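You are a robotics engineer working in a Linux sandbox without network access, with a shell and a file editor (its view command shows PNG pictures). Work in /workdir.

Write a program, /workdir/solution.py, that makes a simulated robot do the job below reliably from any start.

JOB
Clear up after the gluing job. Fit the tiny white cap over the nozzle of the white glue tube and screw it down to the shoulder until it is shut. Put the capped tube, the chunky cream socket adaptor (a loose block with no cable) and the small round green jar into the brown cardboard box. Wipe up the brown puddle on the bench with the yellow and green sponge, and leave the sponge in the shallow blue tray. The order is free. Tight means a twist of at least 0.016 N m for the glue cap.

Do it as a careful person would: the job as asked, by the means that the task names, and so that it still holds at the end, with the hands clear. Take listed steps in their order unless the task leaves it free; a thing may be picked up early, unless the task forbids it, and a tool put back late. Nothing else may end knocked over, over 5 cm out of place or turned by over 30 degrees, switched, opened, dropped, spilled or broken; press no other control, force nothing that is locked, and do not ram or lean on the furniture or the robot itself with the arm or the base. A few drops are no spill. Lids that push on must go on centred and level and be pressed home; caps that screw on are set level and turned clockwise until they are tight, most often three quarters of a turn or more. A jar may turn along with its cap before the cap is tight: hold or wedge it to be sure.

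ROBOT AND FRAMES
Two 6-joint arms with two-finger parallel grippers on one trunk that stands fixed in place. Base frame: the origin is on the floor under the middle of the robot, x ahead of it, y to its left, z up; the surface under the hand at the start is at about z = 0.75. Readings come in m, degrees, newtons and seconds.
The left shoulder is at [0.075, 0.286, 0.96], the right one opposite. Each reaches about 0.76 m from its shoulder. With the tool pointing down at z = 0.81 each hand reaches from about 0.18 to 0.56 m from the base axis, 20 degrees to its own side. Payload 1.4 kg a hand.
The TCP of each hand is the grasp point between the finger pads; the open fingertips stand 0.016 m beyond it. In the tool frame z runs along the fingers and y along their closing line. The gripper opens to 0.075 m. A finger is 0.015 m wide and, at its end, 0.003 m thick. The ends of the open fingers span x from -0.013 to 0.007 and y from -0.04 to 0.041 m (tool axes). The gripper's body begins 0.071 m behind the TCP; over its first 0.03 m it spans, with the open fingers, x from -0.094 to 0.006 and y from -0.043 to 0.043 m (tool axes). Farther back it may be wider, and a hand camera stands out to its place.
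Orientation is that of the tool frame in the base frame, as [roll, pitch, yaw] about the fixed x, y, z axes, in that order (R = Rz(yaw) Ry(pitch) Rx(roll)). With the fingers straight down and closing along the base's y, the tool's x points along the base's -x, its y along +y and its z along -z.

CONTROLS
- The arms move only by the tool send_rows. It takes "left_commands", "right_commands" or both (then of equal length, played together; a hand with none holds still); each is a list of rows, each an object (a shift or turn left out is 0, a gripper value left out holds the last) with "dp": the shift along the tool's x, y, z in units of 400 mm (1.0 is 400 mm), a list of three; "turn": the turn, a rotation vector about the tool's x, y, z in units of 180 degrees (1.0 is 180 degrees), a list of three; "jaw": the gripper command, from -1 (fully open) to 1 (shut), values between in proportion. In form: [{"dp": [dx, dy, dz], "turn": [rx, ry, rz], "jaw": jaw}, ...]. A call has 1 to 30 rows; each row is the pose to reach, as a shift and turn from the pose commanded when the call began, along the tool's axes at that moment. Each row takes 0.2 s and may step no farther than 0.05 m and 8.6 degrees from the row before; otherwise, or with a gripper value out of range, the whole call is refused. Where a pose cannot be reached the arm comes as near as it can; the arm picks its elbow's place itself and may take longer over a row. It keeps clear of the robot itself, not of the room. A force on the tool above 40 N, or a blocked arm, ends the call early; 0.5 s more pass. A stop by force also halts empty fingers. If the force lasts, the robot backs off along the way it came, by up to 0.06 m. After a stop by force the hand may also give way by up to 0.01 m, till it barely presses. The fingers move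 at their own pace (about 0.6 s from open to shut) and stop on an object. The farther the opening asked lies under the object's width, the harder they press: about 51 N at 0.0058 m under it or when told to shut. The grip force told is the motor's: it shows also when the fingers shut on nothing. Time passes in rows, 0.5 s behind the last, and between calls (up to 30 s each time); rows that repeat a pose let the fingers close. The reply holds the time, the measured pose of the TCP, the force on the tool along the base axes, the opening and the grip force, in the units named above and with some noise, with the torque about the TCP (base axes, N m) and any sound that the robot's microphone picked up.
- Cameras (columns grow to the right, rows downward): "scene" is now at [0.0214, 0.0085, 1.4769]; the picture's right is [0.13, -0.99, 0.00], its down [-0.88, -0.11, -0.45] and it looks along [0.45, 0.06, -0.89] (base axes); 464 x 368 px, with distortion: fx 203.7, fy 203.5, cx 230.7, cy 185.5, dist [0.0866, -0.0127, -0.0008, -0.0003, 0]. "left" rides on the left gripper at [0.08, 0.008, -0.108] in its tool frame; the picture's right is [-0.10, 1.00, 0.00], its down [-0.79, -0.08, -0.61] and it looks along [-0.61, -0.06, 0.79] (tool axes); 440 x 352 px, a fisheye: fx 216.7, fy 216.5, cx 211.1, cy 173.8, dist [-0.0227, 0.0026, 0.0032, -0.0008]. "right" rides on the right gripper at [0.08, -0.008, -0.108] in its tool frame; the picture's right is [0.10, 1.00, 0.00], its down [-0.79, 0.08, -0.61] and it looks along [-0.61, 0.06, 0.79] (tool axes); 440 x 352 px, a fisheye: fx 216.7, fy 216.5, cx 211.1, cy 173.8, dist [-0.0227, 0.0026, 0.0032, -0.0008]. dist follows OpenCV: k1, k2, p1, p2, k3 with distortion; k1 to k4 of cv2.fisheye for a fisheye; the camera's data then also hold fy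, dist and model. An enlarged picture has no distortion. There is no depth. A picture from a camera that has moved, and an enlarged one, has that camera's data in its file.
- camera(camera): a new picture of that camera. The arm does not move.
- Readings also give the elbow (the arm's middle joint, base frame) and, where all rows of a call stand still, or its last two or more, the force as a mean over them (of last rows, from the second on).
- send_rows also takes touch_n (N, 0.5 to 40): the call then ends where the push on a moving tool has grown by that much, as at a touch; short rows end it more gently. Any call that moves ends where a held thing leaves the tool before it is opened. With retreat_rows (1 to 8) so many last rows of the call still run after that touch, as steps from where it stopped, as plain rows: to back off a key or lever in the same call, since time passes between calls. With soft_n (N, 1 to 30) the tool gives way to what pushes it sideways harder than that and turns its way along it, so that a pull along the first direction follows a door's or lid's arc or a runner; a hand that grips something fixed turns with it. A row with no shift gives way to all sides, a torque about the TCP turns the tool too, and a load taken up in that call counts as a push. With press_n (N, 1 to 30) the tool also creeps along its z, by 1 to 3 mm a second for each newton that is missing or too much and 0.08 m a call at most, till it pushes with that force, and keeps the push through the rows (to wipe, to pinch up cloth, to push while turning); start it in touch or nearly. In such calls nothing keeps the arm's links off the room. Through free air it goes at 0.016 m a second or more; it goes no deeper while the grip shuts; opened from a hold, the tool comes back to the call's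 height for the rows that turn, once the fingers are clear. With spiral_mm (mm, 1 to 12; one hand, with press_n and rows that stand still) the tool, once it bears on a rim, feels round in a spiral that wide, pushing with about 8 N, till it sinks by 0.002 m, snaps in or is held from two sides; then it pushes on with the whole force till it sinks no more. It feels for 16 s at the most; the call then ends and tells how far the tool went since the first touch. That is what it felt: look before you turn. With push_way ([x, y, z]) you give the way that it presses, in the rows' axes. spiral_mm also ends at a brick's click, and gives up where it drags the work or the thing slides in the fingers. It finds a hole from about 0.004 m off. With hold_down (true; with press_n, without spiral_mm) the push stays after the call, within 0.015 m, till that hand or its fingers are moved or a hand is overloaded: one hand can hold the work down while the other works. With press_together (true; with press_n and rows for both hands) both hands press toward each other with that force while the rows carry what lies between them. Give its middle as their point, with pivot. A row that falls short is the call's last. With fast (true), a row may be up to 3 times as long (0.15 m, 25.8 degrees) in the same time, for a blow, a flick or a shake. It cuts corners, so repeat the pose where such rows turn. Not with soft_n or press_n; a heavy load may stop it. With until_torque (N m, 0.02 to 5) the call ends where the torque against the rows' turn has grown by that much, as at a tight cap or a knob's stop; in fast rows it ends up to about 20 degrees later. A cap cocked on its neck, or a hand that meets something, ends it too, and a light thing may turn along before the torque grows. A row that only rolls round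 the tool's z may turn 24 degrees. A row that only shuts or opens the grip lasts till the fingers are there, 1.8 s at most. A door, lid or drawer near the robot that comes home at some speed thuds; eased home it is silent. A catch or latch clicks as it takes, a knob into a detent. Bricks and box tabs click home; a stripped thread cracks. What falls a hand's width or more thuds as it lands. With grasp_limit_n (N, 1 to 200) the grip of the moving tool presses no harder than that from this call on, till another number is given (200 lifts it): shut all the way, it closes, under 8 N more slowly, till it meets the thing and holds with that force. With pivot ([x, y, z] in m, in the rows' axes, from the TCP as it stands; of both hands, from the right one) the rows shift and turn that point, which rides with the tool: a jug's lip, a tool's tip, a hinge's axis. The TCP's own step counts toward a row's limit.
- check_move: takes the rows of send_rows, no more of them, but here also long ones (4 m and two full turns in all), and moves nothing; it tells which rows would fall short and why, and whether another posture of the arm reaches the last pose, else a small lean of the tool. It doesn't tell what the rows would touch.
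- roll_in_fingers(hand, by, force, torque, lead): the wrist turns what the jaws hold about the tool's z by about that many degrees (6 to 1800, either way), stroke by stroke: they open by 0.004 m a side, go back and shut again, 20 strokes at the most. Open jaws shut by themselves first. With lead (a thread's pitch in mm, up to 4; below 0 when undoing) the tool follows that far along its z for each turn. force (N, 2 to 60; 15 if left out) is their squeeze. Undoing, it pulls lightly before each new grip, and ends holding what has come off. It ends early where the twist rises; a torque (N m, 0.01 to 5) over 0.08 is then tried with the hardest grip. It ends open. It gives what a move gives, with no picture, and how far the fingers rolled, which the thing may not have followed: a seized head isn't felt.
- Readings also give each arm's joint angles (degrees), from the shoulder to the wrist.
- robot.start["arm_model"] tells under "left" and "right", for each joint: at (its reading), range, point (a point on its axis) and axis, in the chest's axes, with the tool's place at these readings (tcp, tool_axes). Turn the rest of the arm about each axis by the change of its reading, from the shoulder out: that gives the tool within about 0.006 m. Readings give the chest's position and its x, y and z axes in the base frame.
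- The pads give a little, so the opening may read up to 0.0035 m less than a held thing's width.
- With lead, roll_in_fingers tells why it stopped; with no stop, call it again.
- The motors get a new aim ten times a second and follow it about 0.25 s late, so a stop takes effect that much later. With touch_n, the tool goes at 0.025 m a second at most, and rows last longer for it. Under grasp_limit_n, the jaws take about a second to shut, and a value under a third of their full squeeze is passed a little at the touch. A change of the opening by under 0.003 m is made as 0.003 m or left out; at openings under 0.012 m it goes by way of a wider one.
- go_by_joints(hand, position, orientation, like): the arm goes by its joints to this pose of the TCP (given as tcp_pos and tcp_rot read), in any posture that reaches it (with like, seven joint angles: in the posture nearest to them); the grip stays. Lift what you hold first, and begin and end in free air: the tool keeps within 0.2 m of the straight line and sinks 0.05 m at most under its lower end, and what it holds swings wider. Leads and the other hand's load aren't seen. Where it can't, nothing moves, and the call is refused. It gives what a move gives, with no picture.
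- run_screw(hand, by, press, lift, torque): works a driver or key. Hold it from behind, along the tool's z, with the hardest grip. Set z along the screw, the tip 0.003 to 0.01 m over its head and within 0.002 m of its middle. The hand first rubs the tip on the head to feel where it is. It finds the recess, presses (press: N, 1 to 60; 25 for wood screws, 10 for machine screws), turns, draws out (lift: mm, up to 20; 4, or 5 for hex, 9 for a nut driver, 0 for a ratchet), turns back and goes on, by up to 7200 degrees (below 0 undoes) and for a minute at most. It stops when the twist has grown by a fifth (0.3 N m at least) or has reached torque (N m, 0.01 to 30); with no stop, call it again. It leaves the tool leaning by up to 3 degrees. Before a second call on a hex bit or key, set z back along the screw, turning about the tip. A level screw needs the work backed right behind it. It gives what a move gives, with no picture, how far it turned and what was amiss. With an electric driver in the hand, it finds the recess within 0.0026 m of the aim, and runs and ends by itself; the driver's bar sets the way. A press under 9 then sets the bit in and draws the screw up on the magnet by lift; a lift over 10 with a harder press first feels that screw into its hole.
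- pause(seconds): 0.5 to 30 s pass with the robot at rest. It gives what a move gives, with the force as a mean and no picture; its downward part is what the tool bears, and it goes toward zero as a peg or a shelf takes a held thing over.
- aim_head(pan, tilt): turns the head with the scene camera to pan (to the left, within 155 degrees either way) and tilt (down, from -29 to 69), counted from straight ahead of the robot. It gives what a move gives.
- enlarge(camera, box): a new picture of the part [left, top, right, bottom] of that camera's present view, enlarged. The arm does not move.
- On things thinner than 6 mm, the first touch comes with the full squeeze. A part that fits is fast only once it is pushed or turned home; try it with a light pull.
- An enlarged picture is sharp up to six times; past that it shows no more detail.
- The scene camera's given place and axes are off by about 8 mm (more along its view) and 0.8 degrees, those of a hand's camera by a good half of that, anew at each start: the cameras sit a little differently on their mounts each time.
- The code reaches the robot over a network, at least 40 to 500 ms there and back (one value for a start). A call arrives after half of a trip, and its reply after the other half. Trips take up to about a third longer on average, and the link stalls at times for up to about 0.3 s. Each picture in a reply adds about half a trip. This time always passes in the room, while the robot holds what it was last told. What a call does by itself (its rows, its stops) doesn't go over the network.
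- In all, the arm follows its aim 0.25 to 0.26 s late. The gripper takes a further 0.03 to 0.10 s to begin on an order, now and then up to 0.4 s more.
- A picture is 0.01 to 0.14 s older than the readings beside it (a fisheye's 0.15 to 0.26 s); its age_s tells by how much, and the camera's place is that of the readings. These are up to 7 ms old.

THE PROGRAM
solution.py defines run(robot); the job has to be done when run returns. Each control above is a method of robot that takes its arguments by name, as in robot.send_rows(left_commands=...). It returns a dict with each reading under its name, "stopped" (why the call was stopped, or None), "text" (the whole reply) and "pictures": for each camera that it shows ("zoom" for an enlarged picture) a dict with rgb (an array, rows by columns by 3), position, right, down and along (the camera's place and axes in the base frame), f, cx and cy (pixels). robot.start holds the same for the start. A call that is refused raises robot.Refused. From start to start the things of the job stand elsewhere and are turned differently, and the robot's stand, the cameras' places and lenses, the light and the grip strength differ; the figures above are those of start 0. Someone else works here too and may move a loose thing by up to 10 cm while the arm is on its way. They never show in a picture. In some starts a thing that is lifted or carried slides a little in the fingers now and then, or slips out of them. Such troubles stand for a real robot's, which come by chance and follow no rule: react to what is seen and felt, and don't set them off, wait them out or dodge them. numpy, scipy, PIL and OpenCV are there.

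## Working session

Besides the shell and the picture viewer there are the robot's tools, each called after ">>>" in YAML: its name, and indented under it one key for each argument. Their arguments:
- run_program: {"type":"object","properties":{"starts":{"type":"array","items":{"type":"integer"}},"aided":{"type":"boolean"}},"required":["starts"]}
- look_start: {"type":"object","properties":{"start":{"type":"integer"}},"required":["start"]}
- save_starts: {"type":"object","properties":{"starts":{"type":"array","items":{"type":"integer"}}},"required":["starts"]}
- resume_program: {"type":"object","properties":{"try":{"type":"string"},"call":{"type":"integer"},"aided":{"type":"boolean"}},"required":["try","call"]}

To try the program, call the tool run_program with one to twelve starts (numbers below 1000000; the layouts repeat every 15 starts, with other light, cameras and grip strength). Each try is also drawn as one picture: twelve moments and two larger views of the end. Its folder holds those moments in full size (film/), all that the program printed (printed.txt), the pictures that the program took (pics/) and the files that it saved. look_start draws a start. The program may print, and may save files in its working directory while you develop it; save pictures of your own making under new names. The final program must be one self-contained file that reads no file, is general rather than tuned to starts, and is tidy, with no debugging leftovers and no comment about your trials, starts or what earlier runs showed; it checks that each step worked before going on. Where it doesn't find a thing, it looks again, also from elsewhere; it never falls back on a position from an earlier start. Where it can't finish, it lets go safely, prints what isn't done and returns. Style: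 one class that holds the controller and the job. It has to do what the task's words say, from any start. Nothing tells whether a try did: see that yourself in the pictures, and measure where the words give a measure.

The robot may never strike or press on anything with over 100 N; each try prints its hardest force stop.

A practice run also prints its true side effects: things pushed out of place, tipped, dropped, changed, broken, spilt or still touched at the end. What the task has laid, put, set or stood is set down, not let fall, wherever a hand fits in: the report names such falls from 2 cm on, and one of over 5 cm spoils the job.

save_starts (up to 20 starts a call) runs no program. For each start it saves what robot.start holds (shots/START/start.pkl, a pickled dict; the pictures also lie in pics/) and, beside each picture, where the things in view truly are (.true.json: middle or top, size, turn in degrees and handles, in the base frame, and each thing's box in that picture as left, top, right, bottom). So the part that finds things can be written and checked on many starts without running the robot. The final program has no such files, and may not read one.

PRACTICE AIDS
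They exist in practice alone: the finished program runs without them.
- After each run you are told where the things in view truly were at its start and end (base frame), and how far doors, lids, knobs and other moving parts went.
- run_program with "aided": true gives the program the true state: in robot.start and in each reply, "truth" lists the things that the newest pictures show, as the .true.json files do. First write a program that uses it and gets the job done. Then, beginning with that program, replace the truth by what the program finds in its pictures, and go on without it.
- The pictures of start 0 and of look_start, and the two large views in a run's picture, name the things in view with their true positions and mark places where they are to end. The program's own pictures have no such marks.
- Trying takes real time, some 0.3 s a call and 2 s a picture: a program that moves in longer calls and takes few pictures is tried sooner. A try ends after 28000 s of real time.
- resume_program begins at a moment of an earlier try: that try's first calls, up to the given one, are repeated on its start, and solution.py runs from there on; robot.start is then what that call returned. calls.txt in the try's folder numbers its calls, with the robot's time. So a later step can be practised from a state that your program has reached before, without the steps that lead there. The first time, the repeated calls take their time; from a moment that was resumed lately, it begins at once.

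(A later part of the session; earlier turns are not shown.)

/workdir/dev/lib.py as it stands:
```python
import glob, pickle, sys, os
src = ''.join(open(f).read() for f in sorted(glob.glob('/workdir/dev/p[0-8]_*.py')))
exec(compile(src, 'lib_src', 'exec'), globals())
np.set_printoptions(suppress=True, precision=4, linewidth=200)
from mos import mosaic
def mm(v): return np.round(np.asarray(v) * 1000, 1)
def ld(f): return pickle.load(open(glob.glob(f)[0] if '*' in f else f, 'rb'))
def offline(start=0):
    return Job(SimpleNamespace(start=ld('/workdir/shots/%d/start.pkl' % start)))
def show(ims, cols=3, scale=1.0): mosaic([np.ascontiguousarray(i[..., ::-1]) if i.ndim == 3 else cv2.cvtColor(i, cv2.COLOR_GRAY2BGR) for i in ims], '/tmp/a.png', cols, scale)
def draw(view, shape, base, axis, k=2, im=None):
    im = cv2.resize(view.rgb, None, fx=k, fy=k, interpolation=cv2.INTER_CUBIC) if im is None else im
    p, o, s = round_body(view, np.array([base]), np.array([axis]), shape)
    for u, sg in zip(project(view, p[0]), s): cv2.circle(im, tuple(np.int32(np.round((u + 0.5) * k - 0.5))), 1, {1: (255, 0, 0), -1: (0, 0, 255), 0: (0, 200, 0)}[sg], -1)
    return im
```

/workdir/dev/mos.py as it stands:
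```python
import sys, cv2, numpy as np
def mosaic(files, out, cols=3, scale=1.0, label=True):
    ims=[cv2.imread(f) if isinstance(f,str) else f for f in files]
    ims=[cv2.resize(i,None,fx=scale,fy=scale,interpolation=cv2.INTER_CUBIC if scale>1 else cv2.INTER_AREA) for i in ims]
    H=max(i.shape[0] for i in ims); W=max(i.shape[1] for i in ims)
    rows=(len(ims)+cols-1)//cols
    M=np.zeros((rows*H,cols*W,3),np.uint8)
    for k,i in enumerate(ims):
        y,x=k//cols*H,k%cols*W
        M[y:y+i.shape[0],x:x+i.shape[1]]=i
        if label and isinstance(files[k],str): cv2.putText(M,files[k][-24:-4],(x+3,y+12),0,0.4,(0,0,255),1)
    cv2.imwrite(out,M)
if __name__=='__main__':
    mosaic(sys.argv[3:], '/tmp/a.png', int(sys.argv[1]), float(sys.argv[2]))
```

View /workdir/runs/033_start6/film.png

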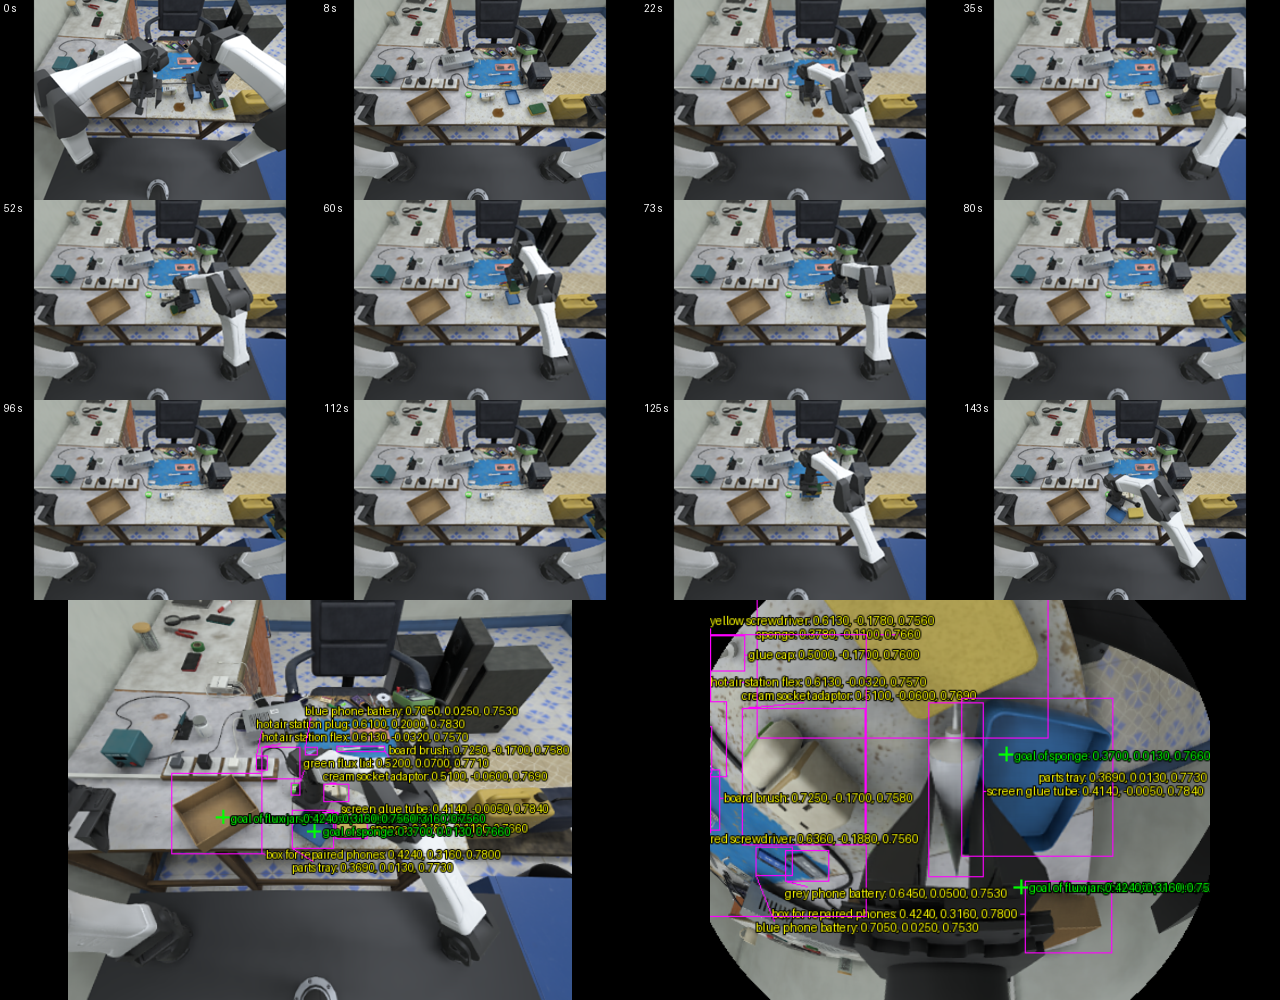

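```bash
cd /workdir/dev; for s in 2 3 4 5 6 7; do echo == $s; grep -m1 -A0 'grasp_limit' ../runs/033_start$s/log.txt | cut -c1-100;  grep -m1 -A7 'PUT right sponge' ../runs/033_start$s/log.txt | cut -c1-100; done; python3 - <<'E'
from lib import *
for s in (2,3,4,5,6,7):
    for f in sorted(glob.glob('../runs/033_start%d/k0[23]*_r.pkl'%s))[-1:]:
        d=ld(f); print(s, mm(d['load']['right'].pos), d['load']['right'].rot[:,2], d['truth']['sponge']['centre'], mm(d['pose']['right'][0]))
print(ld('../runs/033_start6/k009_survey.pkl')['truth']['parts tray'])
E
```

```text
== 2
#22 36s send r 3 at [ 405.9 -310.2  775.4] F [-0.3, 0.7, 2.4] w 0.0531 5.0  {'grasp_limit_n': 8}
PUT right sponge [ 521.2 -281.5  752. ] 91 cost 0.0
#34 63s send r 4 at [ 522.6 -280.3  794.7] F [1.1, 0.6, 1.4] w 0.0502 5.6  
#35 64s send r 3 at [ 522.7 -280.4  779.4] F [-1.5, 0.1, 2.6] w 0.0502 5.4  
#36 65s send r 3 at [ 522.4 -279.9  778.1] F [0.3, 0.5, 1.0] w 0.0644 0.1  
#37 66s send r 2 at [ 519.3 -280.5  784.6] F [2.9, -0.2, -3.7] w 0.0644 0.2  
#38 68s send r 3 at [ 519.5 -280.7  784.6] F [1.0, 0.1, -1.7] w 0.0749 0.1  
#39 69s send r 5 at [ 521.3 -280.4  851.7] F [-0.4, -0.3, -2.6] w 0.0749 0.1  
checkpoint 39
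== 3
#22 32s send r 3 at [ 397.8 -261.9  776.7] F [2.0, 0.5, 0.5] w 0.0515 5.2  {'grasp_limit_n': 8}
PUT right sponge [ 511.  -271.8  752. ] 270 cost 0.0
#34 59s send r 4 at [ 510.9 -271.3  795.8] F [2.0, 0.6, 1.0] w 0.0449 6.2  
#35 60s send r 3 at [ 510.9 -271.   779.7] F [-1.3, -0.1, 1.3] w 0.0449 6.2  
#36 62s send r 3 at [ 510.1 -271.   777.4] F [0.8, 0.1, 1.3] w 0.064 0.9  
#37 63s send r 3 at [ 510.2 -270.2  787.5] F [4.4, 0.7, -3.7] w 0.064 0.9  
#38 64s send r 3 at [ 511.6 -270.5  789.5] F [0.1, 0.2, -1.1] w 0.0749 0.0  
#39 66s send r 5 at [ 510.9 -270.4  852.7] F [0.7, 0.1, -1.5] w 0.0749 0.0  
checkpoint 39
== 4
#22 36s send r 3 at [ 411.  -306.2  777.7] F [0.3, 0.0, 0.8] w 0.0522 5.3  {'grasp_limit_n': 8}
PUT right sponge [ 409.7 -424.2  752. ] 18 cost 0.0
#34 63s send r 4 at [ 410.2 -423.7  794.4] F [0.1, 1.3, 0.7] w 0.052 4.4  
#35 64s send r 3 at [ 409.6 -423.9  780.9] F [0.5, -0.9, 1.1] w 0.0522 4.9  
#36 65s send r 3 at [ 409.1 -423.5  779. ] F [-0.5, 1.0, 1.3] w 0.0643 0.0  
#37 66s send r 2 at [ 407.9 -423.7  790.5] F [0.5, 0.7, -3.7] w 0.0643 0.4  
#38 68s send r 3 at [ 409.1 -424.2  791.3] F [-0.1, -0.3, -3.1] w 0.075 0.0  
#39 69s send r 5 at [ 408.7 -423.9  854.9] F [6.7, -0.3, -1.4] w 0.075 0.2  
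checkpoint 39
== 5
#21 40s send r 3 at [ 340.6 -284.2  778.9] F [-0.9, 0.8, 1.0] w 0.0493 4.8  {'grasp_limit_n': 8}
PUT right sponge [ 465.8 -418.   752. ] 334 cost 0.0
#33 67s send r 4 at [ 464.7 -418.3  797.9] F [0.6, 0.0, 1.2] w 0.0462 4.5  
#34 69s send r 3 at [ 464.3 -418.   783.4] F [-2.6, -0.2, 3.0] w 0.0462 5.1  
#35 70s send r 3 at [ 464.5 -417.9  781.6] F [-1.2, -0.2, 1.9] w 0.064 0.4  
#36 72s send r 2 at [ 462.2 -417.   792.2] F [5.4, -2.1, -2.6] w 0.064 0.2  
#37 73s send r 3 at [ 463.2 -417.4  792.9] F [-1.8, 0.0, -1.8] w 0.0749 0.0  
#38 75s send r 5 at [ 463.3 -418.1  856.1] F [-5.4, 2.0, -1.5] w 0.0749 0.1  
checkpoint 38
== 6
#22 38s send r 3 at [ 413.5 -367.   776.2] F [0.0, -0.1, 1.7] w 0.0506 5.1  {'grasp_limit_n': 8}
PUT right sponge [ 512.6 -226.8  752. ] 189 cost 0.0
#34 63s send r 4 at [ 514.7 -226.3  797.9] F [-0.6, -0.1, 3.0] w 0.0475 5.7  
#35 65s send r 4 at [ 515.3 -225.8  789. ] F [-0.1, 0.5, 4.8] w 0.0475 6.1  
#36 66s send r 3 at [ 514.  -225.3  785.3] F [-1.5, -0.8, 3.2] w 0.0638 0.3  
#37 67s send r 1 at [ 513.1 -225.7  790.5] F [4.5, 1.7, -1.9] w 0.0638 0.8  
#38 73s send r 3 at [ 513.7 -226.6  790.6] F [0.0, 0.1, -0.5] w 0.0695 0.0  
#39 75s send r 5 at [ 513.3 -226.4  849.1] F [-2.6, -0.8, -4.6] w 0.0695 0.1  
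checkpoint 39
== 7
#22 34s send r 3 at [ 365.1 -378.6  776. ] F [0.3, 1.1, 1.7] w 0.0536 5.0  {'grasp_limit_n': 8}
PUT right sponge [ 493.8 -266.2  752. ] 89 cost 0.0
#34 60s send r 4 at [ 494.1 -265.9  795.1] F [0.3, 0.7, 2.4] w 0.0533 4.9  
#35 62s send r 3 at [ 493.3 -265.9  780.1] F [-5.9, -0.3, 1.8] w 0.0533 4.7  
#36 64s send r 3 at [ 493.1 -265.8  780. ] F [-0.2, 0.4, -0.2] w 0.0644 0.1  
#37 64s send r 2 at [ 492.7 -265.9  786.5] F [4.7, 0.7, -3.7] w 0.0644 0.3  
#38 66s send r 3 at [ 493.7 -265.8  788.4] F [-0.2, -0.3, -1.0] w 0.0751 0.1  
#39 68s send r 5 at [ 492.9 -265.3  853.1] F [-0.3, -0.2, -2.3] w 0.0751 0.1  
checkpoint 39
2 [ 0.9  0.  25.4] [ 0.0019  0.0075 -1.    ] [0.517, -0.265, 0.805] [ 516.7 -257.1  815.9]
3 [-0.6  0.  26.7] [ 0.0022 -0.0009 -1.    ] [0.517, -0.261, 0.803] [ 507.1 -242.8  814.3]
4 [-0.5  0.  27.7] [-0.0055 -0.0063 -1.    ] [0.436, -0.413, 0.804] [ 434.2 -418.2  816.5]
5 [-1.4 -0.  28.9] [ 0.2732  0.0037 -0.9619] [0.497, -0.413, 0.804] [ 483.5 -428.9  820. ]
6 [-1.   0.  26.2] [-0.1438  0.0048 -0.9896] [0.545, -0.228, 0.814] [ 547.5 -218.9  825. ]
7 [ 0.  0. 26.] [-0.005  -0.0115 -0.9999] [0.507, -0.234, 0.802] [ 491.5 -237.6  813.2]
{'name': 'parts tray', 'centre': [0.506, -0.236, 0.759], 'size': [0.11, 0.08, 0.018], 'yaw': -171.0, 'tilt': 0, 'foot_top_z': [0.75, 0.768]}
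```

```bash
cd /workdir/dev; sed -n '/^#27 /,/^#36 /p' ../runs/033_start6/log.txt | cut -c1-130 | head -20; python3 mos.py 3 1 ../runs/033_start6/pics/03[2-9]_right.png | head; ls ../runs/033_start6/pics | sed -n 14,40p | tr '\n' ' '
```

```text
#27 45s send r 4 at [ 427.4 -122.   776.7] F [-3.4, -3.1, 4.5] w 0.0475 6.0  
#28 52s send r 30 at [ 415.2 -121.5  775.1] F [1.9, 2.3, 2.3] w 0.0475 6.0  
#29 55s send r 10 at [ 415.4 -121.7  775.2] F [-0.4, 2.0, 2.7] w 0.0475 5.6  
#30 56s send r 3 at [ 426.  -121.8  799.7] F [-2.5, -0.4, -2.8] w 0.0475 5.3  
#31 60s send r 19 at [ 533.8 -225.1  860.5] F [-12.6, -2.3, -1.3] w 0.0475 5.6  
#32 61s send r 2 at [ 532.6 -226.9  812.4] F [11.2, 1.3, -0.2] w 0.0475 5.0  
  reg right 136 [21.4 10.4  7.7] change [14.9  8.  12.6] [-0.3 -2.7 -0.2]
  sight tray [0.  0.8 0. ] 0.5 q0.76
PUT right sponge [ 512.6 -226.8  752. ] 189 cost 0.0
#34 63s send r 4 at [ 514.7 -226.3  797.9] F [-0.6, -0.1, 3.0] w 0.0475 5.7  
#35 65s send r 4 at [ 515.3 -225.8  789. ] F [-0.1, 0.5, 4.8] w 0.0475 6.1  
#36 66s send r 3 at [ 514.  -225.3  785.3] F [-1.5, -0.8, 3.2] w 0.0638 0.3  
010_zoom.png 015_zoom.json 015_zoom.png 016_zoom.json 016_zoom.png 020_zoom.json 020_zoom.png 022_zoom.json 022_zoom.png 031_zoom.json 031_zoom.png 040_right.json 040_right.png 053_zoom.json 053_zoom.png 054_zoom.json 054_zoom.png 055_zoom.json 055_zoom.png 059_zoom.json 059_zoom.png 060_zoom.json 060_zoom.png 061_zoom.json 061_zoom.png 065_zoom.json 065_zoom.png [ WARN:0@0.006] global loadsave.cpp:275 findDecoder imread_('../runs/033_start6/pics/03[2-9]_right.png'): can't open/read file: check file path/integrity
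Traceback (most recent call last):
  File "/workdir/dev/mos.py", line 14, in <module>
    mosaic(sys.argv[3:], '/tmp/a.png', int(sys.argv[1]), float(sys.argv[2]))
    ~~~~~~^^^^^^^^^^^^^^^^^^^^^^^^^^^^^^^^^^^^^^^^^^^^^^^^^^^^^^^^^^^^^^^^^^
  File "/workdir/dev/mos.py", line 4, in mosaic
    ims=[cv2.resize(i,None,fx=scale,fy=scale,interpolation=cv2.INTER_CUBIC if scale>1 else cv2.INTER_AREA) for i in ims]
         ~~~~~~~~~~^^^^^^^^^^^^^^^^^^^^^^^^^^^^^^^^^^^^^^^^^^^^^^^^^^^^^^^^^^^^^^^^^^^^^^^^^^^^^^^^^^^^^^^
cv2.error: OpenCV(4.12.0) /io/opencv/modules/imgproc/src/resize.cpp:4208: error: (-215:Assertion failed) !ssize.empty() in function 'resize'
```

```bash
cd /workdir/dev; sed -n '/^#24[3-9] /,/^#25[1-3] /p' ../runs/033_start7/log.txt | cut -c1-130 | head -14;  sed -n '/^#26[6-9] /,/SETBACK/p' ../runs/033_start7/log.txt | cut -c1-110 | tail -19; grep SURVEY ../runs/033_start5/log.txt | cut -c1-200 | head -5; python3 mos.py 4 0.75 ../runs/033_start2/m19[12]*.png ../runs/033_start2/m26[78]*.png $(ls ../runs/033_start5/pics/*.png | sed -n '25,32p')
```

```text
#243 352s send l 1 at [484.9 -61.9 847.1] F [-13.3, 9.4, -1.9] w 0.0747 0.1  
  reg left 188 [-14.6   7.3  -4.8] change [0.5 2.2 1.1] [-0.4  0.  -0.2]
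  sight adaptor [-1.2 -1.1  0. ] 0.5 q0.48
#245 354s send l 2 at [479.7 -64.  815.9] F [4.4, -2.2, 1.0] w 0.0747 0.0  
  reg left 119 [-14.4   7.3  -5.6] change [ 0.2 -0.1 -0.9] [ 0.1  0.1 -0. ]
  sight adaptor [ 0.1 -1.2  0. ] -0.3 q0.34
#247 356s send l 5 at [484.2 -66.1 780.1] F [0.4, 0.5, 1.4] w 0.0747 0.1  
#248 357s send l 1 at [483.3 -65.7 774.9] F [-11.5, 6.9, 0.2] w 0.0747 0.0  
#249 360s send l 3 at [484.1 -66.7 774. ] F [-4.4, 2.2, 0.0] w 0.054 15.2  {'grasp_limit_n': 18}
#250 361s send l 3 at [480.4 -62.8 787.8] F [-7.2, 4.9, -3.1] w 0.054 14.2  
  truth adaptor [0.495, -0.06, 0.782] yaw 90.0 tilt 2 [0.761, 0.802]
#251 363s send l 18 at [486.  -55.1 861.6] F [-10.9, 7.1, -1.4] w 0.0422 0.0 stopped in row 5 (left hand): the held thing left the
  truth adaptor [0.486, -0.087, 0.781] yaw 85.0 tilt 1 [0.762, 0.801]
#275 409s send l 30 at [396.5 178.  865.8] F [4.5, -3.6, -1.4] w 0.0536 14.9  
#276 411s send l 4 at [362.  250.7 866.9] F [6.3, -4.3, -0.2] w 0.0536 14.9  
#277 412s send l 1 at [361.7 251.2 856.7] F [3.1, -2.7, -1.5] w 0.0536 14.8  
  reg left False [-11.9   5.4  -0.5] change [0. 0. 0.] [0. 0. 0.]
  sight box [17.4 20.4  0. ] -0.2 q0.72
#279 415s send l 5 at [377.7 272.3 853.9] F [-5.8, 0.8, -1.6] w 0.0536 14.8  
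#280 416s send l 1 at [378.6 271.6 854.8] F [0.8, -0.1, -1.7] w 0.0536 15.1  
  reg left False [-12.5   4.7  -1.3] change [0. 0. 0.] [0. 0. 0.]
  sight box [-19.6 -25.8   0. ] -0.2 q0.62
#282 418s send l 5 at [361.1 245.2 857.2] F [4.3, -0.3, 0.3] w 0.0536 15.0  
#283 418s send l 1 at [361.3 245.3 858.6] F [3.6, -1.1, -2.5] w 0.0536 14.9  
  reg left False [-12.1   5.4  -1. ] change [0. 0. 0.] [0. 0. 0.]
  sight box [19.3 24.9  0. ] 0.3 q0.72
#285 422s send l 5 at [380.5 269.2 853.2] F [-4.6, 0.9, -1.1] w 0.0536 14.8  
#286 422s send l 1 at [381.8 269.2 855.4] F [6.1, -2.5, -2.6] w 0.0536 15.5  
  reg left False [-12.5   4.8  -1.3] change [0. 0. 0.] [0. 0. 0.]
  sight box [-19.1 -25.9   0. ] -0.4 q0.62
SETBACK #287 ['<lambda>', 'pack', 'put_into'] the adaptor cannot be set into the box
SURVEY #9 20s jar 511,50 -7 q0.88 spo 342,-283 23 q0.94 tra 464,-417 154 q0.82 box 386,351 173 q0.87 tub 489,-82^ 270 q0.83 ada 489,-82 270 q0.00 cap 489,-187 0 q0.89 wet 6567 packed []
SURVEY #44 14s jar 511,50 3 q0.88 spo 464,-418 153 q0.87 box 386,352 174 q0.85 tub 489,-82^ 270 q0.83 tra 464,-417 154 q0.60 ada 489,-82 270 q0.00 cap 489,-187 0 q0.89 wet 0 packed []
SURVEY #66 14s jar 511,50 -16 q0.88 spo 464,-418 153 q0.89 box 386,351 173 q0.86 tub 380,-78 63 q0.65 ada 491,-84 270 q0.51 cap 489,-187 0 q0.88 wet 0 packed []
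SURVEY #71 7s jar 511,50 -6 q0.87 spo 464,-418 153 q0.89 box 386,352 174 q0.85 tub 380,-78 63 q0.65 ada 491,-84 270 q0.51 cap 489,-187 0 q0.88 wet 0 packed []
SURVEY #76 8s jar 511,50 -6 q0.87 spo 464,-418 153 q0.88 box 386,352 174 q0.86 tub 380,-78 63 q0.65 ada 491,-84 270 q0.52 tra 464,-415 154 q0.68 cap 489,-187 0 q0.87 wet 0 packed []
```

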